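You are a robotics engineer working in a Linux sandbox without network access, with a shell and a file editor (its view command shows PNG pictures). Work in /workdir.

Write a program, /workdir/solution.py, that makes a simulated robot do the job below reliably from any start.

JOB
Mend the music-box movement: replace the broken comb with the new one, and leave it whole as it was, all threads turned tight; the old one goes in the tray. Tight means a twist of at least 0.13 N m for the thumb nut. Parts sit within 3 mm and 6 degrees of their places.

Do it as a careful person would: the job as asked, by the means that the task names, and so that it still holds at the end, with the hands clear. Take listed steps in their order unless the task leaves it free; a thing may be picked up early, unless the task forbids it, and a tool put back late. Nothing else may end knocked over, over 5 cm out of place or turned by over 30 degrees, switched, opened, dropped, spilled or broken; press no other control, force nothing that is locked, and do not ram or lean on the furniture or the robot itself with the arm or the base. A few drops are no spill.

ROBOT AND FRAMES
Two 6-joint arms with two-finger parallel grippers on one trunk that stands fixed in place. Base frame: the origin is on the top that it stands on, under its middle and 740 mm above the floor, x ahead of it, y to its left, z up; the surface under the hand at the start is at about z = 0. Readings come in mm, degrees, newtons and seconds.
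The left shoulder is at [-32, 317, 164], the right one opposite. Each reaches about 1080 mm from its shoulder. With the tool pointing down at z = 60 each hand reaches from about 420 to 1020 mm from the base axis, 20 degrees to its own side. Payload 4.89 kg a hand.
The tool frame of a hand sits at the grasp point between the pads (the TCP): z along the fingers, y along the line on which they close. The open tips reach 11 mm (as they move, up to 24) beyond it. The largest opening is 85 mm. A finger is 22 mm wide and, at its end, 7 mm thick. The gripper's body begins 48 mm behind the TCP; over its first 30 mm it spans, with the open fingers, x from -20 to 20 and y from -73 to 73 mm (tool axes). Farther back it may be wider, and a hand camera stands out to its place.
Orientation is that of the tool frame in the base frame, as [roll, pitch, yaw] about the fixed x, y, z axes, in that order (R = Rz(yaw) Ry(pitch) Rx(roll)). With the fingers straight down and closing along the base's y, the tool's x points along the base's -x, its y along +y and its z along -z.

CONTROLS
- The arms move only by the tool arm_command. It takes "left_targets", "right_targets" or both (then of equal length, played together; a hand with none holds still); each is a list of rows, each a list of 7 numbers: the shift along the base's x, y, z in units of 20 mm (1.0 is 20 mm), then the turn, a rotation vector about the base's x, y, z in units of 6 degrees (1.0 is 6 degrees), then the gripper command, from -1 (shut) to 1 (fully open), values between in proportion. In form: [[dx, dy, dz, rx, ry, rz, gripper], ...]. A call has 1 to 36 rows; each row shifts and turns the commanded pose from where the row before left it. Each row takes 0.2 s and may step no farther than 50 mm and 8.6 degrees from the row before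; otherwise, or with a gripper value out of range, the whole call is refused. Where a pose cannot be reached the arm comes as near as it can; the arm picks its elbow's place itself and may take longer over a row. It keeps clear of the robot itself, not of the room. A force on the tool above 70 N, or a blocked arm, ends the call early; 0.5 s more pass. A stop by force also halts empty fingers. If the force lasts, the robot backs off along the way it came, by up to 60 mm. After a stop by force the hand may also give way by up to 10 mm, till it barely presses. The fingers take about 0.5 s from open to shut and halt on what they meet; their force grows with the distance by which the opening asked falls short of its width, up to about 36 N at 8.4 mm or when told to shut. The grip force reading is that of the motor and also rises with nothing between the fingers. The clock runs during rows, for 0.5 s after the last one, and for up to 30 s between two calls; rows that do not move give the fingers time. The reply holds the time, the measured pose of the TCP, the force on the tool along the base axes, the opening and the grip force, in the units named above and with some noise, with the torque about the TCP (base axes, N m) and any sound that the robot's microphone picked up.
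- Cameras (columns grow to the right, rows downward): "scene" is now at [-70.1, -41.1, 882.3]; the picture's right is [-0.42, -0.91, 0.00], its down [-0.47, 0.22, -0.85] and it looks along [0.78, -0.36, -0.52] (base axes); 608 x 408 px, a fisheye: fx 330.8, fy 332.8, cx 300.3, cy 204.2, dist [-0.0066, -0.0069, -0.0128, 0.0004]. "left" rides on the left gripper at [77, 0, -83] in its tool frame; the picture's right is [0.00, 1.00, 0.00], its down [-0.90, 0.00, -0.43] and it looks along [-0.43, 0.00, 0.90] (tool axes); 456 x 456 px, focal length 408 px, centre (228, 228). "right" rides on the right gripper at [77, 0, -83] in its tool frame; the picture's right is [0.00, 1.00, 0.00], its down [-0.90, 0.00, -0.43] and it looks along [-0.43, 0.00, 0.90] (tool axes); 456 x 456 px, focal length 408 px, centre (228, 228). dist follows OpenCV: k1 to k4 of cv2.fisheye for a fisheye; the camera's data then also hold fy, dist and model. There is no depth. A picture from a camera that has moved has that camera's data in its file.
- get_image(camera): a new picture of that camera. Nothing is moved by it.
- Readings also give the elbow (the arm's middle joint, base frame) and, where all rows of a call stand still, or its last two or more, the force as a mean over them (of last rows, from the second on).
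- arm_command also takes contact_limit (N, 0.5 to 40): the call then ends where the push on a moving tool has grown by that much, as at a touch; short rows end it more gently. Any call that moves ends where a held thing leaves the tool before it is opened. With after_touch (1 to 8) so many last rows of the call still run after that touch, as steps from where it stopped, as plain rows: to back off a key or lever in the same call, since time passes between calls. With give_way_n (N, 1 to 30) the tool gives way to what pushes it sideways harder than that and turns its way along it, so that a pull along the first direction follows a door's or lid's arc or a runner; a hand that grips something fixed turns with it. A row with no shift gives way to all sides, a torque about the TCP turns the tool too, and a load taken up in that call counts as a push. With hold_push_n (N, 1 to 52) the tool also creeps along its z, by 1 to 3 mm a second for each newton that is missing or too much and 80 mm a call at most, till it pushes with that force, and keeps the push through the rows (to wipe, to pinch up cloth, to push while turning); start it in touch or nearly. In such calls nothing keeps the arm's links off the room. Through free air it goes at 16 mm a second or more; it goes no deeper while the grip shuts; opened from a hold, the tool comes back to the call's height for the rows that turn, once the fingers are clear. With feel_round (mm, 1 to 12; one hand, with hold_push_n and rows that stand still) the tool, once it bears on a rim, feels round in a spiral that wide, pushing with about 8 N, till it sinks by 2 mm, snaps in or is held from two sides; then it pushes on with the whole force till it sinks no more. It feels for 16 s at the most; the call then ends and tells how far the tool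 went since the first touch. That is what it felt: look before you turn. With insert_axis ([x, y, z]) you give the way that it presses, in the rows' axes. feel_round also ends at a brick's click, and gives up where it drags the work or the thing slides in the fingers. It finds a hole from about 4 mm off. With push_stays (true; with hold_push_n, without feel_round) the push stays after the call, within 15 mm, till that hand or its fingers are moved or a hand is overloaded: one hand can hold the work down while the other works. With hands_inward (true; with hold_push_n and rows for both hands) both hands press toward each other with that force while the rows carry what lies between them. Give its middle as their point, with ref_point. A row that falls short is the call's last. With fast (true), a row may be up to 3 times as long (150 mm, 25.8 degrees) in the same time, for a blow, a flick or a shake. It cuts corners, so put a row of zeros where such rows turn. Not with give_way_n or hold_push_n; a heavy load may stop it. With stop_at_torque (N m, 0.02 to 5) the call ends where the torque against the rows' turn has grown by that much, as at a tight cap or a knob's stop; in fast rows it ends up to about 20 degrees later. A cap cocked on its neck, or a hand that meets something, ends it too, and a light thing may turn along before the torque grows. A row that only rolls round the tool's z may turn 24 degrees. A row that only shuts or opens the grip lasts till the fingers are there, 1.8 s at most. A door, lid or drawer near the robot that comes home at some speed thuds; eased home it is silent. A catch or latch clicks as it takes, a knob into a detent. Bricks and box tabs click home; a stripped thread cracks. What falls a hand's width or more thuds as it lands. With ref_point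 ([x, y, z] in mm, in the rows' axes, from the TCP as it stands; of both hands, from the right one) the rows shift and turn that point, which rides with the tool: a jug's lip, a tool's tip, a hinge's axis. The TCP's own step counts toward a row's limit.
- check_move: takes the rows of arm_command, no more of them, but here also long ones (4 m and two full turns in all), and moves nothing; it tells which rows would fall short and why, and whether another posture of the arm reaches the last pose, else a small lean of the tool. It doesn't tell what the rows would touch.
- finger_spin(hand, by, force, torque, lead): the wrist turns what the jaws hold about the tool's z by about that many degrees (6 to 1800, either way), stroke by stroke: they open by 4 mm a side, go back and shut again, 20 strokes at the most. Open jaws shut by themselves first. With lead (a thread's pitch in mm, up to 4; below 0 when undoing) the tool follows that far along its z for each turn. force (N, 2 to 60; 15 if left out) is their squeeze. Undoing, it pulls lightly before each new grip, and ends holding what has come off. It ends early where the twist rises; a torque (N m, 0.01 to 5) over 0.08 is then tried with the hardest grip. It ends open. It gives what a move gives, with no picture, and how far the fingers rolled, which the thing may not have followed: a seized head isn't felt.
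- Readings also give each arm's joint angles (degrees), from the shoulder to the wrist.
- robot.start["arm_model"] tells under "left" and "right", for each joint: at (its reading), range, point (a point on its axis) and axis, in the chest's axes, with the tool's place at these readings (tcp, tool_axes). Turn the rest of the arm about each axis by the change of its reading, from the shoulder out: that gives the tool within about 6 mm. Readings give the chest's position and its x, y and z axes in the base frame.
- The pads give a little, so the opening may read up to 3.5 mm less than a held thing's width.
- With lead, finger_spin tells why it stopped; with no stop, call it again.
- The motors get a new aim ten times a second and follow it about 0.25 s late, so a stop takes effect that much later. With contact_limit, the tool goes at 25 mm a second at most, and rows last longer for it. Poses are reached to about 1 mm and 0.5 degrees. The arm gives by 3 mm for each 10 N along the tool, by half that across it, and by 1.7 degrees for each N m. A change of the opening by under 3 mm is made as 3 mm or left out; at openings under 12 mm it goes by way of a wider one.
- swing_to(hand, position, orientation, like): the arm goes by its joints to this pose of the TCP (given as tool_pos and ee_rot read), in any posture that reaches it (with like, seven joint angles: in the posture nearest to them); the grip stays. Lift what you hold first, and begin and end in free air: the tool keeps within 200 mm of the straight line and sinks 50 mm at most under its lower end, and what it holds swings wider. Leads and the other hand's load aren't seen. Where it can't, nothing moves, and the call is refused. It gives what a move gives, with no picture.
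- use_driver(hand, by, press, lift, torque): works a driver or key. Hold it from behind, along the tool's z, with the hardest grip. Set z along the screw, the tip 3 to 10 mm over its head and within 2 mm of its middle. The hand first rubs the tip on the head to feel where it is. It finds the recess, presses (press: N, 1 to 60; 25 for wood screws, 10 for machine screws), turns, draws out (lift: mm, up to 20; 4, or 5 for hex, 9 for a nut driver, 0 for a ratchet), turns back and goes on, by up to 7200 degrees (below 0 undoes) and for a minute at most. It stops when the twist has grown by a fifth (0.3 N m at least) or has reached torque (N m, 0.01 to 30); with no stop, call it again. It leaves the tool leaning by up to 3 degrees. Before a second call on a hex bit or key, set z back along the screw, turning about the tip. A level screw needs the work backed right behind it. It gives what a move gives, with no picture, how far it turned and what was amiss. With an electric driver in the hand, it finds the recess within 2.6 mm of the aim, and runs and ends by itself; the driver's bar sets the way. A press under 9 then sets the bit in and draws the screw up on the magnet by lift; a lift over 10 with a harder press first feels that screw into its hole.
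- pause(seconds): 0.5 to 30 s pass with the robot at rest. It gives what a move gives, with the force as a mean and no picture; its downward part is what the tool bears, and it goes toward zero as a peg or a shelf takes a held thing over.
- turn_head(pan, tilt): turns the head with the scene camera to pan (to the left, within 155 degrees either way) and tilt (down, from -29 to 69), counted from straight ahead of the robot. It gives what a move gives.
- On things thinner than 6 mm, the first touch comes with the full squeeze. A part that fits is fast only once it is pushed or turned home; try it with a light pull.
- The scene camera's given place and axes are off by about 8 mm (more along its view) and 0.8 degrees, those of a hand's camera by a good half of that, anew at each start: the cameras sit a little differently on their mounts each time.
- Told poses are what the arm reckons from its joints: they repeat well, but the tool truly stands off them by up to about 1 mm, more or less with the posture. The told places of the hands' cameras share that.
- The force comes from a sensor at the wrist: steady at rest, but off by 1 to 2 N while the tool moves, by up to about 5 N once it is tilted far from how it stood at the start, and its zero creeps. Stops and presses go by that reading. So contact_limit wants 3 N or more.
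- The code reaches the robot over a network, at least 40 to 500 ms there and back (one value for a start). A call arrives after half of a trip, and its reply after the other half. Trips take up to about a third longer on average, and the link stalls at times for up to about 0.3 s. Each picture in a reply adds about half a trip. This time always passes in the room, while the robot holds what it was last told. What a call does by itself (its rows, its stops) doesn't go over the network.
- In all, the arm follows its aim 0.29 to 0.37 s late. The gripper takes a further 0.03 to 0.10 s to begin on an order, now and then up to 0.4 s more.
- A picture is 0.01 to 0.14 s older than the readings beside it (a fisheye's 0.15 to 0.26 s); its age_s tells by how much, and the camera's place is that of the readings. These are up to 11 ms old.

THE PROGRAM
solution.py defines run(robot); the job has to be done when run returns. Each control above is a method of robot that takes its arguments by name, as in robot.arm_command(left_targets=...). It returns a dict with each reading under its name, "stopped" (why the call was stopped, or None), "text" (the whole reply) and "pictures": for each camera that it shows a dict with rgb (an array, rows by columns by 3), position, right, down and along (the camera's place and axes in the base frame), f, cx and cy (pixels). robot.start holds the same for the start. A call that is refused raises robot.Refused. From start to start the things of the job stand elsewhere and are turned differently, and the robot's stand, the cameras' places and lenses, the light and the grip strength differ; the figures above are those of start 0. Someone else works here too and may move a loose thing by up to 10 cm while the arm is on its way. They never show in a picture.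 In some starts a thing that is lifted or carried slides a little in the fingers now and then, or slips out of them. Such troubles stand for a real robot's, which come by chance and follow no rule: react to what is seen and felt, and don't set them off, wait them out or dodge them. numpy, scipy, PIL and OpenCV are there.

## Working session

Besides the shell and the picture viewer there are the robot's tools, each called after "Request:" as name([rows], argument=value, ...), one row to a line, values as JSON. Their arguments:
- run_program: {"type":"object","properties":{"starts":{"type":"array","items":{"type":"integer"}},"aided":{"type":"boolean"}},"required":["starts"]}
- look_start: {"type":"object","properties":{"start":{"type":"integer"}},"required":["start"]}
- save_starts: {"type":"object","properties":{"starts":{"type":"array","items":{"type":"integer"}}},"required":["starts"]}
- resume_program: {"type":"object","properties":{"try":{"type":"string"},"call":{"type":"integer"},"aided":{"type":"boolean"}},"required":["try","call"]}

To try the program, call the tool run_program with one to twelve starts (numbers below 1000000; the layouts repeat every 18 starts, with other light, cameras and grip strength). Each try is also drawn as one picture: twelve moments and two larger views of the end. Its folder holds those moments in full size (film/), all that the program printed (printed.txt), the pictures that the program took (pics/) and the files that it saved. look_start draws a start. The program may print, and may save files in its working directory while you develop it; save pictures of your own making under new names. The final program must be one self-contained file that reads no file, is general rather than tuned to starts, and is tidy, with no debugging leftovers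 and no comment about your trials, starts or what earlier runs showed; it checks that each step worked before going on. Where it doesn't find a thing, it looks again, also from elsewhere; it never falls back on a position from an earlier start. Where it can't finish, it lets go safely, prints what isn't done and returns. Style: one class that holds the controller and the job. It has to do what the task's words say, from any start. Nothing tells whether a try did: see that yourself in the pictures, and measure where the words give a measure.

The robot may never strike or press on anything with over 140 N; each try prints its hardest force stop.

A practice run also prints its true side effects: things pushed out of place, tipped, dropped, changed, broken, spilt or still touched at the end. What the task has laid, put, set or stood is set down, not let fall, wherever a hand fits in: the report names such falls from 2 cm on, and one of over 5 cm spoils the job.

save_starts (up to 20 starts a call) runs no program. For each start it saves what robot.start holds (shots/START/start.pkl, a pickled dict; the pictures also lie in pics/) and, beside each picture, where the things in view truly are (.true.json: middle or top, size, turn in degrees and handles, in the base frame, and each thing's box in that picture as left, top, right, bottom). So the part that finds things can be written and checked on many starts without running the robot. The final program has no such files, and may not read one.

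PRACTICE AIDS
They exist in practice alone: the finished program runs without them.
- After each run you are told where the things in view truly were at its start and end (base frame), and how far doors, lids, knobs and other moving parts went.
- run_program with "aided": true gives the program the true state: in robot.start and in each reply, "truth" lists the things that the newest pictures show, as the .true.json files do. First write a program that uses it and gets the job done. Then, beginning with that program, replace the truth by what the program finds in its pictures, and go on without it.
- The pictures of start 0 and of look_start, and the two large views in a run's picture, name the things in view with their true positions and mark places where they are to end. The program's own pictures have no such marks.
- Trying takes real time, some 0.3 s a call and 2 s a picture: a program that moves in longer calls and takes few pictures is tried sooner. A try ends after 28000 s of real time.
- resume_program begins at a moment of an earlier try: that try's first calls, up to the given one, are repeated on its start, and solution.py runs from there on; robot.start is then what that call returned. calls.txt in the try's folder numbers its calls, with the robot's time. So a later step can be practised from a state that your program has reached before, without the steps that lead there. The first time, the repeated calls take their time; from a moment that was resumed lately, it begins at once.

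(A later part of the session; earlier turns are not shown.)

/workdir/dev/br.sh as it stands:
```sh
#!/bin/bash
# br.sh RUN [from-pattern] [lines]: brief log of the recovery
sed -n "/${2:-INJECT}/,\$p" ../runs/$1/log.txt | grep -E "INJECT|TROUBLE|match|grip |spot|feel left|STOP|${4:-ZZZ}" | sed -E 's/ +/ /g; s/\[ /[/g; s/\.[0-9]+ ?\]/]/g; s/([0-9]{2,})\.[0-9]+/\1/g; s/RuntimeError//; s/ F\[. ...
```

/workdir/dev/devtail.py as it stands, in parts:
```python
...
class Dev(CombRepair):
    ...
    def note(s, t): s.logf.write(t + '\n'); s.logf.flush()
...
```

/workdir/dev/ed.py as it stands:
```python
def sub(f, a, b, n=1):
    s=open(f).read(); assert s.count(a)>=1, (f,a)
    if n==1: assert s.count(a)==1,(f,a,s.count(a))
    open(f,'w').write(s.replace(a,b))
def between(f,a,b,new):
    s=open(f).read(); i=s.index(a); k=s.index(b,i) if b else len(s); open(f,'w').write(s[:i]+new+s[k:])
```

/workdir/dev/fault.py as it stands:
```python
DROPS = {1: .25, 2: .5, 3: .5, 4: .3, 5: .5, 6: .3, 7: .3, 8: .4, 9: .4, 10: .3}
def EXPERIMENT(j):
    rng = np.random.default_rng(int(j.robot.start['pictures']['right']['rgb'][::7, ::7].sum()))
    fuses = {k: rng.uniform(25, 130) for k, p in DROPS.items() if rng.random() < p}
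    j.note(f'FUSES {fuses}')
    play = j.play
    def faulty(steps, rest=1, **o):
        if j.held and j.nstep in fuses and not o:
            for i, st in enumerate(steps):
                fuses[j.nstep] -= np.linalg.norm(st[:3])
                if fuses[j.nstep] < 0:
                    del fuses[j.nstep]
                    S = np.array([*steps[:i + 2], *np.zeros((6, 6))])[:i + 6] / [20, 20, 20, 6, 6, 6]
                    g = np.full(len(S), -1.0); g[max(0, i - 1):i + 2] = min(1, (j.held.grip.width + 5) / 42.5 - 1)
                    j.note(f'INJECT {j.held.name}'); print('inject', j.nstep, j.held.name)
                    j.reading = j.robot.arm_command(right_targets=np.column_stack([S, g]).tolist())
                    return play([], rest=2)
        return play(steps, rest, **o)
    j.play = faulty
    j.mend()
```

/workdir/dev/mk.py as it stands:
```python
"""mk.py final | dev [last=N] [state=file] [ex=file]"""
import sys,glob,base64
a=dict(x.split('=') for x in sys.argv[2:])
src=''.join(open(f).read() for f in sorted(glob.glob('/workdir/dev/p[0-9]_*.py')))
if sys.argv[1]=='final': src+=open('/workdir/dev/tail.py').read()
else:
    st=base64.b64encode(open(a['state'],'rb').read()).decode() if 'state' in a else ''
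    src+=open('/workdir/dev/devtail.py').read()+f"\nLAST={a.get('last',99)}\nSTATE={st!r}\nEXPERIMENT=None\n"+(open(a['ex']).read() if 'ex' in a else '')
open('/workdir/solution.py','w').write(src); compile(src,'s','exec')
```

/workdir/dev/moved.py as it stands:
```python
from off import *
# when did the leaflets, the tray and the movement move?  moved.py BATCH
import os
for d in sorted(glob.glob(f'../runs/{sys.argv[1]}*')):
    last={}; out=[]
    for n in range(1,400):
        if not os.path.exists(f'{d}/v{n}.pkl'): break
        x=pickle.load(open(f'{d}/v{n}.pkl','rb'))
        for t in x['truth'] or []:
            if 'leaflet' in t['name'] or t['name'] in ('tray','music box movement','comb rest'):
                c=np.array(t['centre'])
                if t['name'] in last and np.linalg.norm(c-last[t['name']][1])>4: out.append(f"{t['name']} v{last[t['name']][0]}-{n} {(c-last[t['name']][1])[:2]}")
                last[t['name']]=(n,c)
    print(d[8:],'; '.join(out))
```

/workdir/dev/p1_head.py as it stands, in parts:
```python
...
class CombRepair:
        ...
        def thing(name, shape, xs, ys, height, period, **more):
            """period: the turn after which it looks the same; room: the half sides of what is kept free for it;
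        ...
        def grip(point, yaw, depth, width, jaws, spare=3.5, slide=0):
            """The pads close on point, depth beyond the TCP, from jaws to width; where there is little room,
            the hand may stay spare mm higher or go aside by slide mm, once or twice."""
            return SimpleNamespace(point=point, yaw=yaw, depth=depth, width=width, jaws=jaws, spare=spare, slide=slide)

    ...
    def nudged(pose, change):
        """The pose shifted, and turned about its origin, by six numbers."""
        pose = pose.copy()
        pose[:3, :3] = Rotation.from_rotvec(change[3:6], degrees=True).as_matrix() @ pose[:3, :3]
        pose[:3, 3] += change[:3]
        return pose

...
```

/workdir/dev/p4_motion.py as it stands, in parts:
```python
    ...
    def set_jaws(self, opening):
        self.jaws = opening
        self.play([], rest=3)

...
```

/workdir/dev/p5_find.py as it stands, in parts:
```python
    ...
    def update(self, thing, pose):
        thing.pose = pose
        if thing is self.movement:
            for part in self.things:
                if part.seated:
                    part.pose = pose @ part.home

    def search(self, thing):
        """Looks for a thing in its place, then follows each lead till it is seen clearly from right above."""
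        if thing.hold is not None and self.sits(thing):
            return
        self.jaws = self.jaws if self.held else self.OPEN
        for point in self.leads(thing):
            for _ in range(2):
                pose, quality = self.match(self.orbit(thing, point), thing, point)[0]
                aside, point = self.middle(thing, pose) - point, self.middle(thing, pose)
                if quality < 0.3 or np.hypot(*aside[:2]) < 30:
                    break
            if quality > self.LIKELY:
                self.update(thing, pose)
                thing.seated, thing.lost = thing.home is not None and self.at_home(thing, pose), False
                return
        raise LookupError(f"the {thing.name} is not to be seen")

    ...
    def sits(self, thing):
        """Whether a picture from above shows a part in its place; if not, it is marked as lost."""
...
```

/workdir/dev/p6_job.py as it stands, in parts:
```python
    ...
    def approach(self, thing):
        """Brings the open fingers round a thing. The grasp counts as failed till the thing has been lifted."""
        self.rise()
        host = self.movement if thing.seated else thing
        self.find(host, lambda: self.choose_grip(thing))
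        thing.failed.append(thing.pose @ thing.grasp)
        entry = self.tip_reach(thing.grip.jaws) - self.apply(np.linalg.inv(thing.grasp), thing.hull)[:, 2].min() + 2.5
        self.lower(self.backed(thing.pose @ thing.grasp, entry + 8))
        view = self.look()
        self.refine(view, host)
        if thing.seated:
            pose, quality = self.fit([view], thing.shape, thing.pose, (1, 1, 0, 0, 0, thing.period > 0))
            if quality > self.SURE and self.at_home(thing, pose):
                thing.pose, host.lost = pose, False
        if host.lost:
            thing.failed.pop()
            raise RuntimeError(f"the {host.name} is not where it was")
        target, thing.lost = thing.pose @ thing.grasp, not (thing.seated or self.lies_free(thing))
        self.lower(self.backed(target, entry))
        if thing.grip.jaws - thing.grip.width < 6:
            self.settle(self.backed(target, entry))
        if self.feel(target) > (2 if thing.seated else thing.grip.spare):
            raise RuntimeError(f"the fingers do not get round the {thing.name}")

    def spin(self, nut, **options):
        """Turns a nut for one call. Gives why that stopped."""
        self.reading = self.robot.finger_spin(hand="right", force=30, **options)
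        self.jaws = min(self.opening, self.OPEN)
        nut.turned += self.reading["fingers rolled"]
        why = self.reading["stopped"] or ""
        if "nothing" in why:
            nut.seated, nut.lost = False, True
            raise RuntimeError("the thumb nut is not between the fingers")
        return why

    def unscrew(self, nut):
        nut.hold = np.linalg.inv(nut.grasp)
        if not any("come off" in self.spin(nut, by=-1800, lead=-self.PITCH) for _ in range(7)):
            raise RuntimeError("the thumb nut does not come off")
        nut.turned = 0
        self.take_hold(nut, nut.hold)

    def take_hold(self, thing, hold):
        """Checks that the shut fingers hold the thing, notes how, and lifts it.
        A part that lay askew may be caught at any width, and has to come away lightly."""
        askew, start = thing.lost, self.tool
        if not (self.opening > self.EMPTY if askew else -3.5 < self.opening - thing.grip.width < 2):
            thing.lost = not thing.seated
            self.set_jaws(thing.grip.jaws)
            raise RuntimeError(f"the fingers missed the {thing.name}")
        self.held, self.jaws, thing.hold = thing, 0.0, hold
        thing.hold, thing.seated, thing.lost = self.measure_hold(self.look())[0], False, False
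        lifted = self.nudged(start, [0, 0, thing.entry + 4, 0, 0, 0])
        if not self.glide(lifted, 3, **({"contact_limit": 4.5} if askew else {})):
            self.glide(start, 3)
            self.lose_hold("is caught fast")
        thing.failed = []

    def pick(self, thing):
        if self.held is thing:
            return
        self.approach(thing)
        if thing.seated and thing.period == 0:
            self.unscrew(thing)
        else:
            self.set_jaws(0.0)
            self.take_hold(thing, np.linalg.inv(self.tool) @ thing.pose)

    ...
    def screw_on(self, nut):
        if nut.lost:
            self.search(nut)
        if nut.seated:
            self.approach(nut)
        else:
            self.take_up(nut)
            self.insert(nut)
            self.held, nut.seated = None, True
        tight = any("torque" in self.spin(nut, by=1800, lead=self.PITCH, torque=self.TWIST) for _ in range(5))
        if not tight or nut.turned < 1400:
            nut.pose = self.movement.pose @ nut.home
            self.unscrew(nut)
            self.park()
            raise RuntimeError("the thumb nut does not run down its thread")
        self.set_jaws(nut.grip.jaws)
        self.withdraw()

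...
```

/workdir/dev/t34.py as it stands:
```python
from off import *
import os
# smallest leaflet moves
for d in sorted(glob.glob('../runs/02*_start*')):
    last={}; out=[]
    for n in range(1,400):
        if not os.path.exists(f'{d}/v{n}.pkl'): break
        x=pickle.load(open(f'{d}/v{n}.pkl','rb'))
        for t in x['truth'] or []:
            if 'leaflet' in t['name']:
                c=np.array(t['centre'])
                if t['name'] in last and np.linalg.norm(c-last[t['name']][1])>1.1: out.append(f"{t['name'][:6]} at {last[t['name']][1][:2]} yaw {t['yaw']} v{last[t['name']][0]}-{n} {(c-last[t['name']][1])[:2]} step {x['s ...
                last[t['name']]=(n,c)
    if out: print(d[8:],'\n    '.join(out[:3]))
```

View /workdir/pics/a.png

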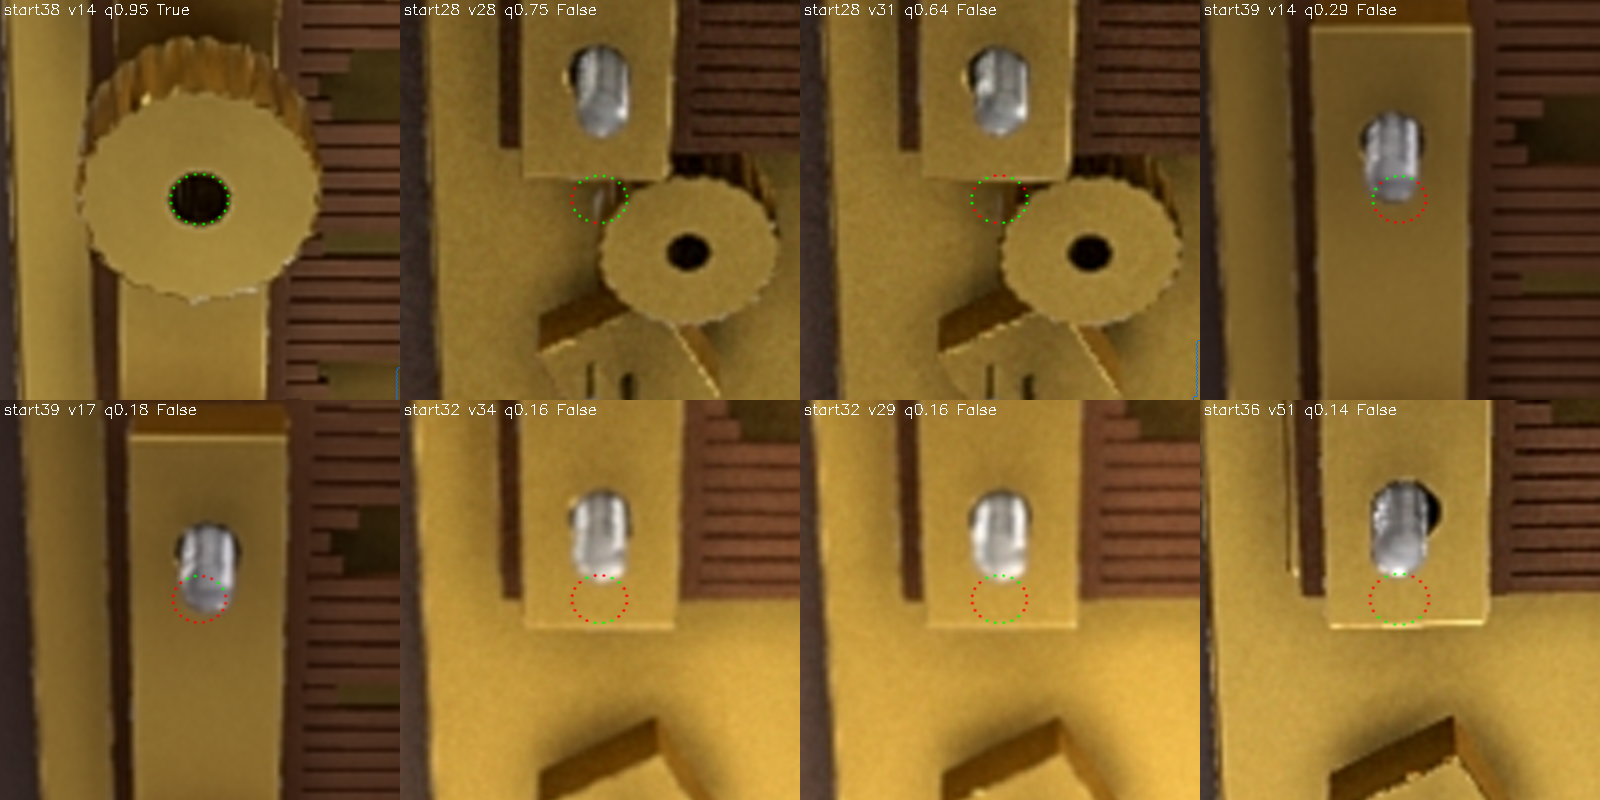

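```bash
cd /workdir/dev && python3 - <<'E'
from ed import *
sub('p6_job.py','''            raise RuntimeError(f"the fingers do not get round the {thing.name}")
''','''            raise RuntimeError(f"the fingers do not get round the {thing.name}")

    def grasp(self, thing):
        """Shuts the fingers on a thing. One that lies askew may be caught at any width."""
        self.approach(thing)
        self.set_jaws(0.0)
        if not (self.opening > self.EMPTY if thing.lost else -3.5 < self.opening - thing.grip.width < 2):
            thing.seated = thing.seated and thing.hold is None
            thing.lost = not thing.seated
            self.set_jaws(thing.grip.jaws)
            raise RuntimeError(f"the fingers missed the {thing.name}")
''')
between('p6_job.py','    def take_hold','        self.held, self.jaws, thing.hold = thing','''    def take_hold(self, thing, hold):
        """Notes how the fingers hold a thing, and lifts it. One that lay askew has to come away lightly."""
        askew, start = thing.lost, self.tool
''')
sub('p6_job.py','''        self.approach(thing)
        if thing.seated and thing.period == 0:
            self.unscrew(thing)
        else:
            self.set_jaws(0.0)
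''','''        self.grasp(thing)
        if thing.seated and thing.period == 0:
            self.unscrew(thing)
        else:
''')
sub('p6_job.py','''            self.approach(nut)
''','''            self.grasp(nut)
''')
sub('p5_find.py','if thing.hold is not None and self.sits(thing):','if thing.hold is not None and not thing.failed and self.sits(thing):')
s=open('fault.py').read()
s=s.replace('DROPS = {1: .25, 2: .5, 3: .5, 4: .3, 5: .5, 6: .3, 7: .3, 8: .4, 9: .4, 10: .3}','DROPS = {1: .15, 4: .15, 5: .2, 6: .2, 7: .2, 8: .25, 9: .25, 10: .15}')
s=s.replace('''    j.play = faulty
''','''    j.play = faulty
    find, moves = j.find, {k: rng.integers(2) for k in range(1, 11) if rng.random() < .3}
    def shaken(thing, vantage):
        if j.nstep in moves and not thing.lost:
            moves[j.nstep] -= 1
            if moves[j.nstep] < 0:
                del moves[j.nstep]; a = rng.uniform(0, 6.3); r = rng.choice([8, 25, 60, 100])
                d = [r * np.cos(a), r * np.sin(a), 0, 0, 0, rng.uniform(-20, 20)]
                j.note(f'INJECT move {thing.name} {np.round(d)}'); print('move', j.nstep, thing.name, r)
                j.update(thing, j.nudged(thing.pose, np.array(d)))
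        return find(thing, vantage)
    j.find = shaken
''')
open('fault2.py','w').write(s)
E
grep -n "def \|^    def grasps" p6_job.py | head -40; python3 mk.py dev ex=fault2.py
```

```text
3:    def grasps(self, thing):
23:    def choose_grip(self, thing):
26:        def cost(way):
39:    def approach(self, thing):
63:    def grasp(self, thing):
73:    def spin(self, nut, **options):
84:    def unscrew(self, nut):
91:    def take_hold(self, thing, hold):
102:    def pick(self, thing):
111:    def release(self):
116:    def lose_hold(self, how="slipped out of the fingers"):
122:    def withdraw(self):
125:    def carry_pose(self, pose):
132:    def touch_down(self, tool, level):
141:    def park(self, elsewhere=False):
159:    def stand_up(self):
175:    def put_down(self):
181:    def insert(self, thing):
183:        def seat():
186:        def sinks_in():
212:    def prepare(self):
240:    def take_off(self, thing):
251:    def take_up(self, thing):
261:    def tray_pose(self):
271:    def discard(self, comb):
286:    def put_on(self, thing):
298:    def screw_on(self, nut):
316:    def steps(self):
327:    def attempt(self, step, *things):
339:    def mend(self):
```

```bash
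cd /workdir/dev && python3 - <<'E'
from ed import *
sub('p6_job.py','def grasp(self','def pinch(self'); sub('p6_job.py','self.grasp(','self.pinch(',2)
E
python3 mk.py dev ex=fault2.py
```

```text
(no output)
```

Request:
run_program(starts=[54,60,50,43,45,59,48,52,53,47], aided=true)

```text
start 54: the program ran to its end; ended at 1631 s after 432 calls; force stops 0; side effects: none; picture: runs/021_start54/film.png
truly, at the start (base frame, mm): music box movement middle [632.0, -435.0, 31.0], turned 23.0 degrees; new comb middle [424.0, -417.0, 16.0], turned -2.0 degrees; clamp bar middle [624.0, -468.0, 48.0], turned 23.0 degrees; dust cover middle [632.0, -435.0, 61.0], turned 23.0 degrees; thumb nut middle [599.0, -478.0, 61.0], turned 23.0 degrees; thumb nut middle [649.0, -458.0, 61.0], turned 23.0 degrees; broken comb middle [620.0, -457.0, 40.0], turned 23.0 degrees; scrap top [925.0, -325.0, 4.0], turned 0.0 degrees; thread stand leaflet middle [380.0, -134.0, 133.0], turned -180.0 degrees; comb rest middle [424.0, -419.0, 6.0], turned -2.0 degrees; lower mast middle [298.0, 65.0, 62.0], turned -180.0 degrees; peg block middle [270.0, 65.0, 11.0], turned -180.0 degrees; blue thread cone middle [265.0, 170.0, 50.0], turned -180.0 degrees; red thread cone middle [150.0, 80.0, 50.0], turned 180.0 degrees; thread stand base middle [450.0, 150.0, 34.0], turned 180.0 degrees
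truly, at the end (base frame, mm): music box movement middle [627.0, -433.0, 31.0], turned 20.0 degrees; new comb middle [614.0, -455.0, 40.0], turned 20.0 degrees; clamp bar middle [617.0, -467.0, 48.0], turned 20.0 degrees; dust cover middle [628.0, -432.0, 61.0], turned 21.0 degrees; thumb nut middle [592.0, -476.0, 61.0], turned 174.0 degrees; thumb nut middle [643.0, -457.0, 61.0], turned 77.0 degrees; broken comb middle [925.0, -323.0, 8.0], turned 0.0 degrees; scrap top [925.0, -325.0, 4.0], turned 0.0 degrees; comb rest middle [424.0, -419.0, 6.0], turned -1.0 degrees; thread stand leaflet middle [380.0, -134.0, 133.0], turned -180.0 degrees; tray middle [925.0, -325.0, 11.0], turned 0.0 degrees; lower mast middle [298.0, 65.0, 62.0], turned -180.0 degrees; music box leaflet middle [820.0, -119.0, 133.0], turned -2.0 degrees; peg block middle [270.0, 65.0, 11.0], turned -180.0 degrees; blue thread cone middle [265.0, 170.0, 50.0], turned -180.0 degrees; red thread cone middle [150.0, 80.0, 50.0], turned 180.0 degrees
move 4 movement 60
move 5 tray 100
move 6 new comb 25
move 7 movement 100
inject 8 thumb nut
Trying again: the thumb nut slipped out of the fingers.
Trying again: the thumb nut is not where it was.
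move 9 thumb nut 100
inject 10 dust cover
Trying again: the dust cover slipped out of the fingers.
The movement is mended.

start 60: the program ran to its end; ended at 1495 s after 366 calls; force stops 0; side effects: none; picture: runs/021_start60/film.png
truly, at the start (base frame, mm): music box movement middle [759.0, -339.0, 31.0], turned 7.0 degrees; new comb middle [489.0, -295.0, 16.0], turned -17.0 degrees; clamp bar middle [743.0, -369.0, 48.0], turned 7.0 degrees; dust cover middle [759.0, -339.0, 61.0], turned 7.0 degrees; thumb nut middle [716.0, -372.0, 61.0], turned 7.0 degrees; broken comb middle [741.0, -358.0, 40.0], turned 7.0 degrees; scrap top [975.0, -275.0, 4.0], turned 0.0 degrees; thread stand leaflet middle [430.0, -84.0, 133.0], turned -180.0 degrees; cone cup middle [685.0, 99.0, 6.0], turned 180.0 degrees; lower mast middle [348.0, 115.0, 62.0], turned -180.0 degrees; thread stand base middle [500.0, 200.0, 34.0], turned 180.0 degrees; cone cup middle [680.0, 187.0, 6.0], turned 180.0 degrees; cone holder middle [794.0, 104.0, 20.0], turned -180.0 degrees; cone holder middle [782.0, 177.0, 20.0], turned -180.0 degrees; peg block middle [320.0, 115.0, 11.0], turned -180.0 degrees; blue thread cone middle [315.0, 220.0, 50.0], turned -180.0 degrees
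truly, at the end (base frame, mm): music box movement middle [757.0, -339.0, 31.0], turned 5.0 degrees; new comb middle [739.0, -357.0, 40.0], turned 5.0 degrees; clamp bar middle [739.0, -370.0, 48.0], turned 5.0 degrees; dust cover middle [758.0, -339.0, 61.0], turned 5.0 degrees; thumb nut middle [712.0, -371.0, 61.0], turned 65.0 degrees; thumb nut middle [766.0, -366.0, 61.0], turned 74.0 degrees; broken comb middle [982.0, -273.0, 8.0], turned 0.0 degrees; scrap top [975.0, -275.0, 4.0], turned 0.0 degrees; tray middle [975.0, -275.0, 11.0], turned 0.0 degrees; music box leaflet middle [873.0, -85.0, 133.0], turned -1.0 degrees; comb rest middle [488.0, -296.0, 6.0], turned -17.0 degrees; thread stand leaflet middle [430.0, -84.0, 133.0], turned -180.0 degrees; cone cup middle [685.0, 99.0, 6.0], turned 180.0 degrees; lower mast middle [348.0, 115.0, 62.0], turned -180.0 degrees; thread stand base middle [500.0, 200.0, 34.0], turned 180.0 degrees; cone cup middle [680.0, 187.0, 6.0], turned 180.0 degrees
inject 1 dust cover
Trying again: the dust cover slipped out of the fingers.
inject 4 clamp bar
Trying again: the clamp bar slipped out of the fingers.
move 4 movement 8
move 6 new comb 8
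move 8 thumb nut 60
Trying again: the thumb nut has slid in the fingers.
move 9 thumb nut 25
The movement is mended.

start 50: the program ran to its end; ended at 1139 s after 282 calls; force stops 0; side effects: none; picture: runs/021_start50/film.png
truly, at the start (base frame, mm): music box movement middle [744.0, -326.0, 31.0], turned -7.0 degrees; new comb middle [509.0, -292.0, 16.0], turned 28.0 degrees; clamp bar middle [721.0, -352.0, 48.0], turned -7.0 degrees; dust cover middle [744.0, -326.0, 61.0], turned -7.0 degrees; thumb nut middle [694.0, -348.0, 61.0], turned -7.0 degrees; thumb nut middle [747.0, -355.0, 61.0], turned -7.0 degrees; broken comb middle [722.0, -340.0, 40.0], turned -7.0 degrees; scrap top [1025.0, -225.0, 4.0], turned 0.0 degrees; thread stand leaflet middle [480.0, -34.0, 133.0], turned 180.0 degrees; lower mast middle [398.0, 165.0, 62.0], turned 180.0 degrees; red thread cone middle [250.0, 180.0, 50.0], turned 180.0 degrees; peg block middle [370.0, 165.0, 11.0], turned 180.0 degrees; blue thread cone middle [365.0, 270.0, 50.0], turned 180.0 degrees
truly, at the end (base frame, mm): music box movement middle [741.0, -326.0, 31.0], turned -9.0 degrees; new comb middle [719.0, -339.0, 40.0], turned -8.0 degrees; clamp bar middle [718.0, -352.0, 48.0], turned -9.0 degrees; dust cover middle [741.0, -326.0, 61.0], turned -9.0 degrees; thumb nut middle [690.0, -347.0, 61.0], turned 58.0 degrees; thumb nut middle [744.0, -355.0, 61.0], turned 124.0 degrees; broken comb middle [1045.0, -224.0, 8.0], turned -3.0 degrees; scrap top [1029.0, -226.0, 4.0], turned 1.0 degrees; comb rest middle [510.0, -294.0, 6.0], turned 28.0 degrees; thread stand leaflet middle [480.0, -34.0, 133.0], turned 180.0 degrees; tray middle [1029.0, -226.0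, 11.0], turned 1.0 degrees; music box leaflet middle [915.0, -37.0, 133.0], turned 0.0 degrees; lower mast middle [398.0, 165.0, 62.0], turned 180.0 degrees; red thread cone middle [250.0, 180.0, 50.0], turned 180.0 degrees; peg block middle [370.0, 165.0, 11.0], turned 180.0 degrees; blue thread cone middle [365.0, 270.0, 50.0], turned 180.0 degrees
move 4 movement 8
move 5 tray 100
Trying again: the old comb slipped out of the fingers.
move 8 movement 60
The movement is mended.

start 43: the program ran to its end; ended at 1370 s after 316 calls; force stops 0; side effects: none; picture: runs/021_start43/film.png
truly, at the start (base frame, mm): music box movement middle [665.0, -368.0, 31.0], turned -15.0 degrees; new comb middle [434.0, -379.0, 16.0], turned 31.0 degrees; clamp bar middle [639.0, -390.0, 48.0], turned -15.0 degrees; dust cover middle [665.0, -368.0, 61.0], turned -15.0 degrees; thumb nut middle [613.0, -382.0, 61.0], turned -15.0 degrees; thumb nut middle [665.0, -397.0, 61.0], turned -15.0 degrees; broken comb middle [642.0, -378.0, 40.0], turned -15.0 degrees; scrap top [875.0, -325.0, 4.0], turned 0.0 degrees; comb rest middle [435.0, -380.0, 6.0], turned 31.0 degrees; music box leaflet middle [770.0, -109.0, 133.0], turned 0.0 degrees; cone cup middle [585.0, 49.0, 6.0], turned 180.0 degrees; thread stand leaflet middle [330.0, -134.0, 133.0], turned 180.0 degrees; cone holder middle [694.0, 54.0, 20.0], turned 180.0 degrees; cone cup middle [580.0, 137.0, 6.0], turned 180.0 degrees; cone holder middle [682.0, 127.0, 20.0], turned 180.0 degrees; thread stand base middle [400.0, 150.0, 34.0], turned 180.0 degrees
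truly, at the end (base frame, mm): music box movement middle [660.0, -369.0, 31.0], turned -18.0 degrees; new comb middle [637.0, -378.0, 40.0], turned -18.0 degrees; clamp bar middle [633.0, -389.0, 48.0], turned -17.0 degrees; dust cover middle [661.0, -369.0, 61.0], turned -18.0 degrees; thumb nut middle [607.0, -381.0, 61.0], turned 60.0 degrees; thumb nut middle [659.0, -398.0, 61.0], turned 45.0 degrees; broken comb middle [875.0, -323.0, 8.0], turned 0.0 degrees; scrap top [875.0, -325.0, 4.0], turned 0.0 degrees; tray middle [875.0, -325.0, 11.0], turned 0.0 degrees; comb rest middle [435.0, -380.0, 6.0], turned 31.0 degrees; music box leaflet middle [770.0, -109.0, 133.0], turned 0.0 degrees; cone cup middle [585.0, 49.0, 6.0], turned 180.0 degrees; thread stand leaflet middle [330.0, -134.0, 133.0], turned 180.0 degrees; cone holder middle [694.0, 54.0, 20.0], turned 180.0 degrees; cone cup middle [580.0, 137.0, 6.0], turned 180.0 degrees; cone holder middle [682.0, 127.0, 20.0], turned 180.0 degrees
inject 7 clamp bar
Trying again: the clamp bar slipped out of the fingers.
move 9 thumb nut 100
inject 9 thumb nut
Trying again: the thumb nut slipped out of the fingers.
move 10 dust cover 100
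The movement is mended.

start 45: the program ran to its end; ended at 1296 s after 280 calls; force stops 0; side effects: none; picture: runs/021_start45/film.png
truly, at the start (base frame, mm): music box movement middle [611.0, -480.0, 31.0], turned -31.0 degrees; new comb middle [404.0, -412.0, 16.0], turned -11.0 degrees; clamp bar middle [579.0, -493.0, 48.0], turned -31.0 degrees; dust cover middle [611.0, -480.0, 61.0], turned -31.0 degrees; thumb nut middle [556.0, -480.0, 61.0], turned -31.0 degrees; thumb nut middle [602.0, -507.0, 61.0], turned -31.0 degrees; broken comb middle [585.0, -484.0, 40.0], turned -31.0 degrees; scrap top [875.0, -375.0, 4.0], turned 0.0 degrees; thread stand leaflet middle [330.0, -181.0, 133.0], turned 180.0 degrees; lower mast middle [248.0, 15.0, 62.0], turned 180.0 degrees; thread stand base middle [400.0, 100.0, 34.0], turned 180.0 degrees; peg block middle [220.0, 15.0, 11.0], turned 180.0 degrees; blue thread cone middle [215.0, 120.0, 50.0], turned 180.0 degrees; cone cup middle [585.0, -1.0, 6.0], turned 180.0 degrees; cone cup middle [580.0, 87.0, 6.0], turned 180.0 degrees; red thread cone middle [100.0, 30.0, 50.0], turned 180.0 degrees
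truly, at the end (base frame, mm): music box movement middle [606.0, -478.0, 31.0], turned -33.0 degrees; new comb middle [581.0, -481.0, 40.0], turned -33.0 degrees; clamp bar middle [575.0, -491.0, 48.0], turned -33.0 degrees; dust cover middle [607.0, -479.0, 61.0], turned -33.0 degrees; thumb nut middle [552.0, -476.0, 61.0], turned 46.0 degrees; thumb nut middle [597.0, -505.0, 61.0], turned 22.0 degrees; broken comb middle [876.0, -373.0, 8.0], turned 1.0 degrees; scrap top [875.0, -375.0, 4.0], turned 0.0 degrees; comb rest middle [404.0, -413.0, 6.0], turned -11.0 degrees; thread stand leaflet middle [341.0, -174.0, 133.0], turned 179.0 degrees; lower mast middle [248.0, 15.0, 62.0], turned 180.0 degrees; tray middle [875.0, -375.0, 11.0], turned 0.0 degrees; music box leaflet middle [765.0, -187.0, 133.0], turned 0.0 degrees; thread stand base middle [400.0, 100.0, 34.0], turned 180.0 degrees; peg block middle [220.0, 15.0, 11.0], turned 180.0 degrees; blue thread cone middle [215.0, 120.0, 50.0], turned 180.0 degrees
move 1 movement 60
move 6 movement 25
move 9 thumb nut 60
The movement is mended.

start 59: the program ran to its end; ended at 1362 s after 381 calls; force stops 0; side effects: none; picture: runs/021_start59/film.png
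truly, at the start (base frame, mm): music box movement middle [729.0, -329.0, 31.0], turned -39.0 degrees; new comb middle [533.0, -231.0, 16.0], turned 9.0 degrees; clamp bar middle [696.0, -337.0, 48.0], turned -39.0 degrees; dust cover middle [729.0, -328.0, 61.0], turned -39.0 degrees; thumb nut middle [717.0, -355.0, 61.0], turned -39.0 degrees; broken comb middle [703.0, -329.0, 40.0], turned -39.0 degrees; scrap top [975.0, -275.0, 4.0], turned 0.0 degrees; thread stand leaflet middle [430.0, -84.0, 133.0], turned 180.0 degrees; cone cup middle [685.0, 99.0, 6.0], turned 180.0 degrees; lower mast middle [348.0, 115.0, 62.0], turned 180.0 degrees; thread stand base middle [500.0, 200.0, 34.0], turned 180.0 degrees; cone cup middle [680.0, 187.0, 6.0], turned 180.0 degrees; music box leaflet middle [865.0, -87.0, 133.0], turned 0.0 degrees; cone holder middle [794.0, 104.0, 20.0], turned 180.0 degrees; peg block middle [320.0, 115.0, 11.0], turned 180.0 degrees; cone holder middle [782.0, 177.0, 20.0], turned 180.0 degrees
truly, at the end (base frame, mm): music box movement middle [726.0, -329.0, 31.0], turned -40.0 degrees; new comb middle [701.0, -329.0, 40.0], turned -40.0 degrees; clamp bar middle [694.0, -338.0, 48.0], turned -40.0 degrees; dust cover middle [726.0, -329.0, 61.0], turned -40.0 degrees; thumb nut middle [672.0, -320.0, 61.0], turned 74.0 degrees; thumb nut middle [714.0, -355.0, 61.0], turned -145.0 degrees; broken comb middle [981.0, -273.0, 8.0], turned 0.0 degrees; scrap top [975.0, -275.0, 4.0], turned 0.0 degrees; comb rest middle [534.0, -232.0, 6.0], turned 9.0 degrees; music box leaflet middle [865.0, -87.0, 133.0], turned 0.0 degrees; tray middle [975.0, -275.0, 11.0], turned 0.0 degrees; thread stand leaflet middle [430.0, -84.0,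 133.0], turned 180.0 degrees; cone cup middle [685.0, 99.0, 6.0], turned 180.0 degrees; lower mast middle [348.0, 115.0, 62.0], turned 180.0 degrees; thread stand base middle [500.0, 200.0, 34.0], turned 180.0 degrees; cone cup middle [680.0, 187.0, 6.0], turned 180.0 degrees
move 5 movement 100
inject 5 old comb
Trying again: the old comb slipped out of the fingers.
Trying again: the new comb has slid in the fingers.
inject 8 thumb nut
Trying again: the thumb nut slipped out of the fingers.
move 9 movement 8
The movement is mended.

start 48: the program ran to its end; ended at 1597 s after 456 calls; force stops 0; side effects: none; picture: runs/021_start48/film.png
truly, at the start (base frame, mm): music box movement middle [672.0, -331.0, 31.0], turned 26.0 degrees; new comb middle [448.0, -390.0, 16.0], turned -27.0 degrees; clamp bar middle [666.0, -365.0, 48.0], turned 26.0 degrees; dust cover middle [672.0, -331.0, 61.0], turned 26.0 degrees; thumb nut middle [642.0, -377.0, 61.0], turned 26.0 degrees; thumb nut middle [690.0, -353.0, 61.0], turned 26.0 degrees; broken comb middle [661.0, -354.0, 40.0], turned 26.0 degrees; scrap top [925.0, -275.0, 4.0], turned 0.0 degrees; thread stand leaflet middle [380.0, -84.0, 133.0], turned -180.0 degrees; comb rest middle [447.0, -391.0, 6.0], turned -27.0 degrees; cone cup middle [635.0, 99.0, 6.0], turned 180.0 degrees; music box leaflet middle [815.0, -86.0, 133.0], turned 0.0 degrees; cone holder middle [744.0, 104.0, 20.0], turned -180.0 degrees; cone cup middle [630.0, 187.0, 6.0], turned 180.0 degrees; thread stand base middle [450.0, 200.0, 34.0], turned 180.0 degrees; lower mast middle [298.0, 115.0, 62.0], turned -180.0 degrees
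truly, at the end (base frame, mm): music box movement middle [669.0, -330.0, 31.0], turned 25.0 degrees; new comb middle [657.0, -353.0, 40.0], turned 25.0 degrees; clamp bar middle [662.0, -364.0, 48.0], turned 25.0 degrees; dust cover middle [669.0, -329.0, 61.0], turned 24.0 degrees; thumb nut middle [637.0, -375.0, 61.0], turned 80.0 degrees; thumb nut middle [687.0, -353.0, 61.0], turned 50.0 degrees; broken comb middle [946.0, -246.0, 8.0], turned -18.0 degrees; scrap top [943.0, -249.0, 4.0], turned -18.0 degrees; comb rest middle [447.0, -391.0, 6.0], turned -27.0 degrees; music box leaflet middle [815.0, -86.0, 133.0], turned 0.0 degrees; thread stand leaflet middle [380.0, -84.0, 133.0], turned -180.0 degrees; tray middle [943.0, -249.0, 11.0], turned -18.0 degrees; cone cup middle [635.0, 99.0, 6.0], turned 180.0 degrees; cone holder middle [744.0, 104.0, 20.0], turned -180.0 degrees; cone cup middle [630.0, 187.0, 6.0], turned 180.0 degrees; thread stand base middle [450.0, 200.0, 34.0], turned 180.0 degrees
move 4 movement 8
move 5 tray 60
Trying again: the old comb slipped out of the fingers.
Trying again: the fingers do not get round the old comb.
Trying again: the fingers do not get round the old comb.
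Trying again: the fingers do not get round the old comb.
Trying again: something is in the hand's way.
Trying again: something is in the hand's way.
move 6 new comb 60
inject 7 clamp bar
Trying again: the clamp bar slipped out of the fingers.
move 8 thumb nut 8
move 9 thumb nut 8
Trying again: the thumb nut slipped out of the fingers.
Trying again: the dust cover has slid in the fingers.
The movement is mended.

start 52: the program ran to its end; ended at 1662 s after 443 calls; force stops 0; side effects: none; picture: runs/021_start52/film.png
truly, at the start (base frame, mm): music box movement middle [645.0, -386.0, 31.0], turned 41.0 degrees; new comb middle [416.0, -383.0, 16.0], turned 40.0 degrees; clamp bar middle [649.0, -420.0, 48.0], turned 41.0 degrees; dust cover middle [645.0, -386.0, 61.0], turned 41.0 degrees; thumb nut middle [628.0, -438.0, 61.0], turned 41.0 degrees; thumb nut middle [669.0, -402.0, 61.0], turned 41.0 degrees; broken comb middle [641.0, -411.0, 40.0], turned 41.0 degrees; scrap top [925.0, -275.0, 4.0], turned 0.0 degrees; thread stand leaflet middle [380.0, -84.0, 133.0], turned -180.0 degrees; comb rest middle [417.0, -384.0, 6.0], turned 40.0 degrees; lower mast middle [298.0, 115.0, 62.0], turned -180.0 degrees; peg block middle [270.0, 115.0, 11.0], turned -180.0 degrees; blue thread cone middle [265.0, 220.0, 50.0], turned -180.0 degrees; thread stand base middle [450.0, 200.0, 34.0], turned 180.0 degrees; red thread cone middle [150.0, 130.0, 50.0], turned 180.0 degrees
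truly, at the end (base frame, mm): music box movement middle [641.0, -386.0, 31.0], turned 38.0 degrees; new comb middle [636.0, -410.0, 40.0], turned 39.0 degrees; clamp bar middle [642.0, -420.0, 48.0], turned 38.0 degrees; dust cover middle [641.0, -386.0, 61.0], turned 39.0 degrees; thumb nut middle [622.0, -437.0, 61.0], turned 22.0 degrees; thumb nut middle [664.0, -403.0, 61.0], turned 159.0 degrees; broken comb middle [926.0, -274.0, 8.0], turned 0.0 degrees; scrap top [925.0, -275.0, 4.0], turned 0.0 degrees; comb rest middle [418.0, -385.0, 6.0], turned 40.0 degrees; thread stand leaflet middle [380.0, -84.0, 133.0], turned -180.0 degrees; tray middle [925.0, -275.0, 11.0], turned 0.0 degrees; lower mast middle [298.0, 115.0, 62.0], turned -180.0 degrees; music box leaflet middle [819.0, -51.0, 133.0], turned -2.0 degrees; peg block middle [270.0, 115.0, 11.0], turned -180.0 degrees; blue thread cone middle [265.0, 220.0, 50.0], turned -180.0 degrees; thread stand base middle [450.0, 200.0, 34.0], turned 180.0 degrees
Trying again: the dust cover slipped out of the fingers.
move 6 new comb 8
Trying again: the new comb has slid in the fingers.
Trying again: the new comb slipped out of the fingers.
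move 8 movement 25
inject 8 thumb nut
Trying again: the thumb nut slipped out of the fingers.
move 9 movement 25
move 10 dust cover 100
The movement is mended.

start 53: the program ran to its end; ended at 1376 s after 329 calls; force stops 0; side effects: none; picture: runs/021_start53/film.png
truly, at the start (base frame, mm): music box movement middle [668.0, -343.0, 31.0], turned 24.0 degrees; new comb middle [443.0, -331.0, 16.0], turned -10.0 degrees; clamp bar middle [661.0, -377.0, 48.0], turned 24.0 degrees; dust cover middle [668.0, -343.0, 61.0], turned 24.0 degrees; thumb nut middle [637.0, -388.0, 61.0], turned 24.0 degrees; thumb nut middle [686.0, -366.0, 61.0], turned 24.0 degrees; broken comb middle [657.0, -367.0, 40.0], turned 24.0 degrees; scrap top [875.0, -275.0, 4.0], turned 0.0 degrees; music box leaflet middle [770.0, -85.0, 133.0], turned -1.0 degrees; thread stand leaflet middle [330.0, -84.0, 133.0], turned -180.0 degrees; tray middle [875.0, -275.0, 11.0], turned 0.0 degrees; cone cup middle [585.0, 99.0, 6.0], turned 180.0 degrees; cone holder middle [694.0, 104.0, 20.0], turned -180.0 degrees; cone cup middle [580.0, 187.0, 6.0], turned 180.0 degrees; cone holder middle [682.0, 177.0, 20.0], turned -180.0 degrees; thread stand base middle [400.0, 200.0, 34.0], turned 180.0 degrees
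truly, at the end (base frame, mm): music box movement middle [665.0, -343.0, 31.0], turned 23.0 degrees; new comb middle [653.0, -366.0, 40.0], turned 23.0 degrees; clamp bar middle [658.0, -376.0, 48.0], turned -158.0 degrees; dust cover middle [666.0, -342.0, 61.0], turned 23.0 degrees; thumb nut middle [632.0, -387.0, 61.0], turned 85.0 degrees; thumb nut middle [682.0, -366.0, 61.0], turned 53.0 degrees; broken comb middle [876.0, -274.0, 8.0], turned 0.0 degrees; scrap top [875.0, -275.0, 4.0], turned 0.0 degrees; tray middle [875.0, -275.0, 11.0], turned 0.0 degrees; comb rest middle [443.0, -333.0, 6.0], turned -10.0 degrees; music box leaflet middle [770.0, -85.0, 133.0], turned -1.0 degrees; thread stand leaflet middle [330.0, -84.0, 133.0], turned -180.0 degrees; cone cup middle [585.0, 99.0, 6.0], turned 180.0 degrees; cone holder middle [694.0, 104.0, 20.0], turned -180.0 degrees; cone cup middle [580.0, 187.0, 6.0], turned 180.0 degrees; cone holder middle [682.0, 177.0, 20.0], turned -180.0 degrees
inject 1 dust cover
Trying again: the dust cover slipped out of the fingers.
move 2 movement 25
move 6 new comb 25
move 7 movement 25
inject 10 dust cover
Trying again: the dust cover slipped out of the fingers.
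The movement is mended.

start 47: the program ran to its end; ended at 1439 s after 366 calls; force stops 0; side effects: none; picture: runs/021_start47/film.png
truly, at the start (base frame, mm): music box movement middle [653.0, -449.0, 31.0], turned -20.0 degrees; new comb middle [384.0, -452.0, 16.0], turned -22.0 degrees; clamp bar middle [625.0, -468.0, 48.0], turned -20.0 degrees; dust cover middle [653.0, -449.0, 61.0], turned -20.0 degrees; thumb nut middle [599.0, -459.0, 61.0], turned -20.0 degrees; thumb nut middle [650.0, -477.0, 61.0], turned -20.0 degrees; broken comb middle [629.0, -457.0, 40.0], turned -20.0 degrees; scrap top [875.0, -325.0, 4.0], turned 0.0 degrees; comb rest middle [383.0, -453.0, 6.0], turned -22.0 degrees; thread stand leaflet middle [330.0, -134.0, 133.0], turned 180.0 degrees; lower mast middle [248.0, 65.0, 62.0], turned 180.0 degrees; thread stand base middle [400.0, 150.0, 34.0], turned 180.0 degrees; peg block middle [220.0, 65.0, 11.0], turned 180.0 degrees; blue thread cone middle [215.0, 170.0, 50.0], turned 180.0 degrees; cone cup middle [585.0, 49.0, 6.0], turned 180.0 degrees
truly, at the end (base frame, mm): music box movement middle [650.0, -448.0, 31.0], turned -22.0 degrees; new comb middle [626.0, -455.0, 40.0], turned -22.0 degrees; clamp bar middle [621.0, -466.0, 48.0], turned -23.0 degrees; dust cover middle [651.0, -448.0, 61.0], turned -22.0 degrees; thumb nut middle [596.0, -457.0, 61.0], turned 135.0 degrees; thumb nut middle [646.0, -477.0, 61.0], turned 50.0 degrees; broken comb middle [876.0, -324.0, 8.0], turned 0.0 degrees; scrap top [875.0, -325.0, 4.0], turned 0.0 degrees; tray middle [875.0, -325.0, 11.0], turned 0.0 degrees; thread stand leaflet middle [330.0, -134.0, 133.0], turned 180.0 degrees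; music box leaflet middle [765.0, -137.0, 133.0], turned 0.0 degrees; lower mast middle [248.0, 65.0, 62.0], turned 180.0 degrees; thread stand base middle [400.0, 150.0, 34.0], turned 180.0 degrees; peg block middle [220.0, 65.0, 11.0], turned 180.0 degrees; blue thread cone middle [215.0, 170.0, 50.0], turned 180.0 degrees; cone cup middle [585.0, 49.0, 6.0], turned 180.0 degrees
move 2 movement 100
move 5 tray 60
move 6 new comb 25
inject 7 clamp bar
Trying again: the clamp bar slipped out of the fingers.
Trying again: the thumb nut has slid in the fingers.
move 10 movement 25
Trying again: the dust cover slipped out of the fingers.
The movement is mended.
```

```bash
cd /workdir/dev; grep -E "STEP|grip clamp|spot clamp|grip dust|spot dust|match.*dust" ../runs/021_start53/log.txt | sed -E 's/ +/ /g' | cut -c1-200 | uniq; echo; ./br.sh 021_start48 'STEP 5' 50 'tray filled|STEP 6' | cut -c1-175; python3 moved.py 021_start48; sed -i 's/02\*_start/021_start45*/; s/out\[:3\]/out/' t34.py; python3 t34.py
```

```text
STEP 0 finding the parts call 0
 spot dust cover [ 456. -448. 0. -0.]
STEP 1 taking the cover off call 23
 grip dust cover jaws 50 at [ 0. 0. 85.5] yaw 25 lean 0
 spot dust cover [ 836. -440. 0.03 30. ]
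STEP 1 taking the cover off call 36
 grip dust cover jaws 50 at [ 0. 0. 85.5] yaw 24 lean 0
 match [14, 15, 16] dust cover at [ 751.74 -390.97 122.83] q 0.77 (14s) mid [ 715.77 -387.58 61.28] yaw 33 tilt 26 TRUE [([715.0, -388.0, 61.0], 27)]
 match [17, 18, 19] dust cover at [ 715.77 -387.58 61.28] q 0.77 (13s) mid [ 715.76 -387.59 61.18] yaw 34 tilt 26 TRUE [([715.0, -388.0, 61.0], 27)]
 grip dust cover jaws 50 at [-0.36 0. 85.5 ] yaw 34 lean 26
 spot dust cover [ 836. -440. 0.07 30. ]
STEP 2 undoing a thumb nut call 68
STEP 3 undoing a thumb nut call 96
STEP 4 taking the clamp bar off call 116
 grip clamp bar jaws 28 at [ 0. 0. 26.] yaw 24 lean 0
 spot clamp bar [ 572. -500. -0.05 -0. ]
STEP 5 laying the old comb in the tray call 133
STEP 6 fitting the new comb call 157
STEP 7 fitting the clamp bar call 196
 grip clamp bar jaws 85 at [ 0. 0. 15.] yaw -90 lean 0
 grip clamp bar jaws 28 at [ 0. -0. 26.] yaw 24 lean 0
STEP 8 tightening a thumb nut call 229
STEP 9 tightening a thumb nut call 252
STEP 10 putting the cover back call 275
 grip dust cover jaws 50 at [ 0. 0. 85.5] yaw 30 lean 0
STEP 10 putting the cover back call 289
 grip dust cover jaws 50 at [-0. 0. 85.5] yaw 23 lean 0
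 match [83, 84, 85] dust cover at [ 785.4 -411.14 125.07] q 0.75 (14s) mid [ 829.8 -440.97 38.9 ] yaw 32 tilt 0 TRUE [([830.0, -441.0, 39.0], 0)]
 match [86, 87, 88] dust cover at [ 829.8 -440.97 38.9 ] q 0.72 (14s) mid [ 829.78 -440.72 38.9 ] yaw 32 tilt 0 TRUE [([830.0, -441.0, 39.0], 0)]
 grip dust cover jaws 50 at [ 0. 0. 85.5] yaw 32 lean 0
 grip dust cover jaws 50 at [-0. 0. 85.5] yaw 23 lean 0

 grip old comb jaws 85 at [0. 8. 13.] yaw 116 lean 0
 feel left 0.19
INJECT move tray [57. 18. 0. 0. 0. 15.]
 match [34, 35, 36] tray at [979 -255 11. ] q 0.43 (0s) mid [924 -274 10] yaw 0 tilt 0 TRUE [([925, -275, 11], 0)]
 #129 [880, -280, 236] [179, 0.0, 179] STOP stopped in row 14 (right hand): the held thing left the tool; the commanded pose is now the measured one
TROUBLE ('the old comb slipped out of the fingers')
 match [38, 39, 40] tray at [979 -255 11. ] q 0.64 (0s) mid [942 -247 10] yaw 162 tilt 0 TRUE [([943, -249, 11], 0)]
 match [41, 42, 43] tray at [942 -247 10] q 0.62 (0s) mid [942 -247 10] yaw 162 tilt 0 TRUE [([943, -249, 11], 0)]
 tray filled False
 grip old comb jaws 85 at [0. 8. 13.] yaw 116 lean 0
 match [47, 48, 49] old comb at [883 -280 227] q 0.85 (45s) mid [815 -335 3] yaw 80 tilt 0 TRUE [([816, -337, 4], 180)]
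 match [50, 51, 52] old comb at [815 -335 3] q 0.72 (44s) mid [814 -335 3] yaw 80 tilt 0 TRUE [([816, -337, 4], 180)]
 grip old comb jaws 85 at [-0. 22. 13.] yaw -10 lean 0
 #168 [804, -333, 20] [-179, 0.1, 170] STOP touch r3
 feel left 8.22
TROUBLE ('the fingers do not get round the old comb')
 grip old comb jaws 85 at [0. 15. 13.] yaw -10 lean 0
 #175 [811, -334, 21] [-179, 0.2, 170] STOP touch r4
 feel left 8.82
TROUBLE ('the fingers do not get round the old comb')
 grip old comb jaws 85 at [0. 8. 13.] yaw -10 lean 0
 #185 [819, -336, 22] [-178, 0.4, 170] STOP touch r4
 feel left 9.52
TROUBLE ('the fingers do not get round the old comb')
 grip old comb jaws 85 at [0. 1. 13.] yaw -10 lean 0
 #191 [825, -337, 27] [-179, 0.0, 170] STOP touch r3
TROUBLE ("something is in the hand's way")
 grip old comb jaws 85 at [0. -6. 13.] yaw -10 lean 0
 #197 [832, -338, 28] [-179, 0.1, 170] STOP touch r3
TROUBLE ("something is in the hand's way")
 grip old comb jaws 85 at [0. 22. 13.] yaw -10 lean 0
 feel left -0.48
 #212 [940, -255, 19] [-175, 2.1, -107] STOP touch r25
 feel left 3.99
 tray filled True
STEP 6 fitting the new comb call 218
INJECT move new comb [-36. 48. 0. 0. 0. 2.]
 grip new comb jaws 85 at [0. 8. 13.] yaw 65 lean 0
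 match [70, 71, 72] new comb at [407 -340 16. ] q 1.00 (3s) mid [446 -389 15] yaw -27 tilt 0 TRUE [([448, -390, 16], 0)]
 match [73, 74, 75] new comb at [446 -389 15] q 1.00 (3s) mid [446 -389 15] yaw -27 tilt 0 TRUE [([448, -390, 16], 0)]
 grip new comb jaws 85 at [-0. 8. 13.] yaw 63 lean 0
 feel left -0.28
 #252 [660, -356, 48] [-179, -0.1, -63] STOP touch r22
 feel left 2.80
 grip new comb jaws 85 at [0. 8. 13.] yaw 116 lean 0
 grip clamp bar jaws 28 at [0. 0. 26.] yaw 30 lean 0
 feel left 0.30
INJECT clamp bar
TROUBLE ('the clamp bar slipped out of the fingers')
 grip clamp bar jaws 28 at [0. 0. 26.] yaw 26 lean 0
021_start48 tray v37-38 [18. 26.]
021_start45 thread at [ 340. -176.] yaw 179.0 v1-2 [1. 1.] step 0 tool [ 675. -400.  392.]
```

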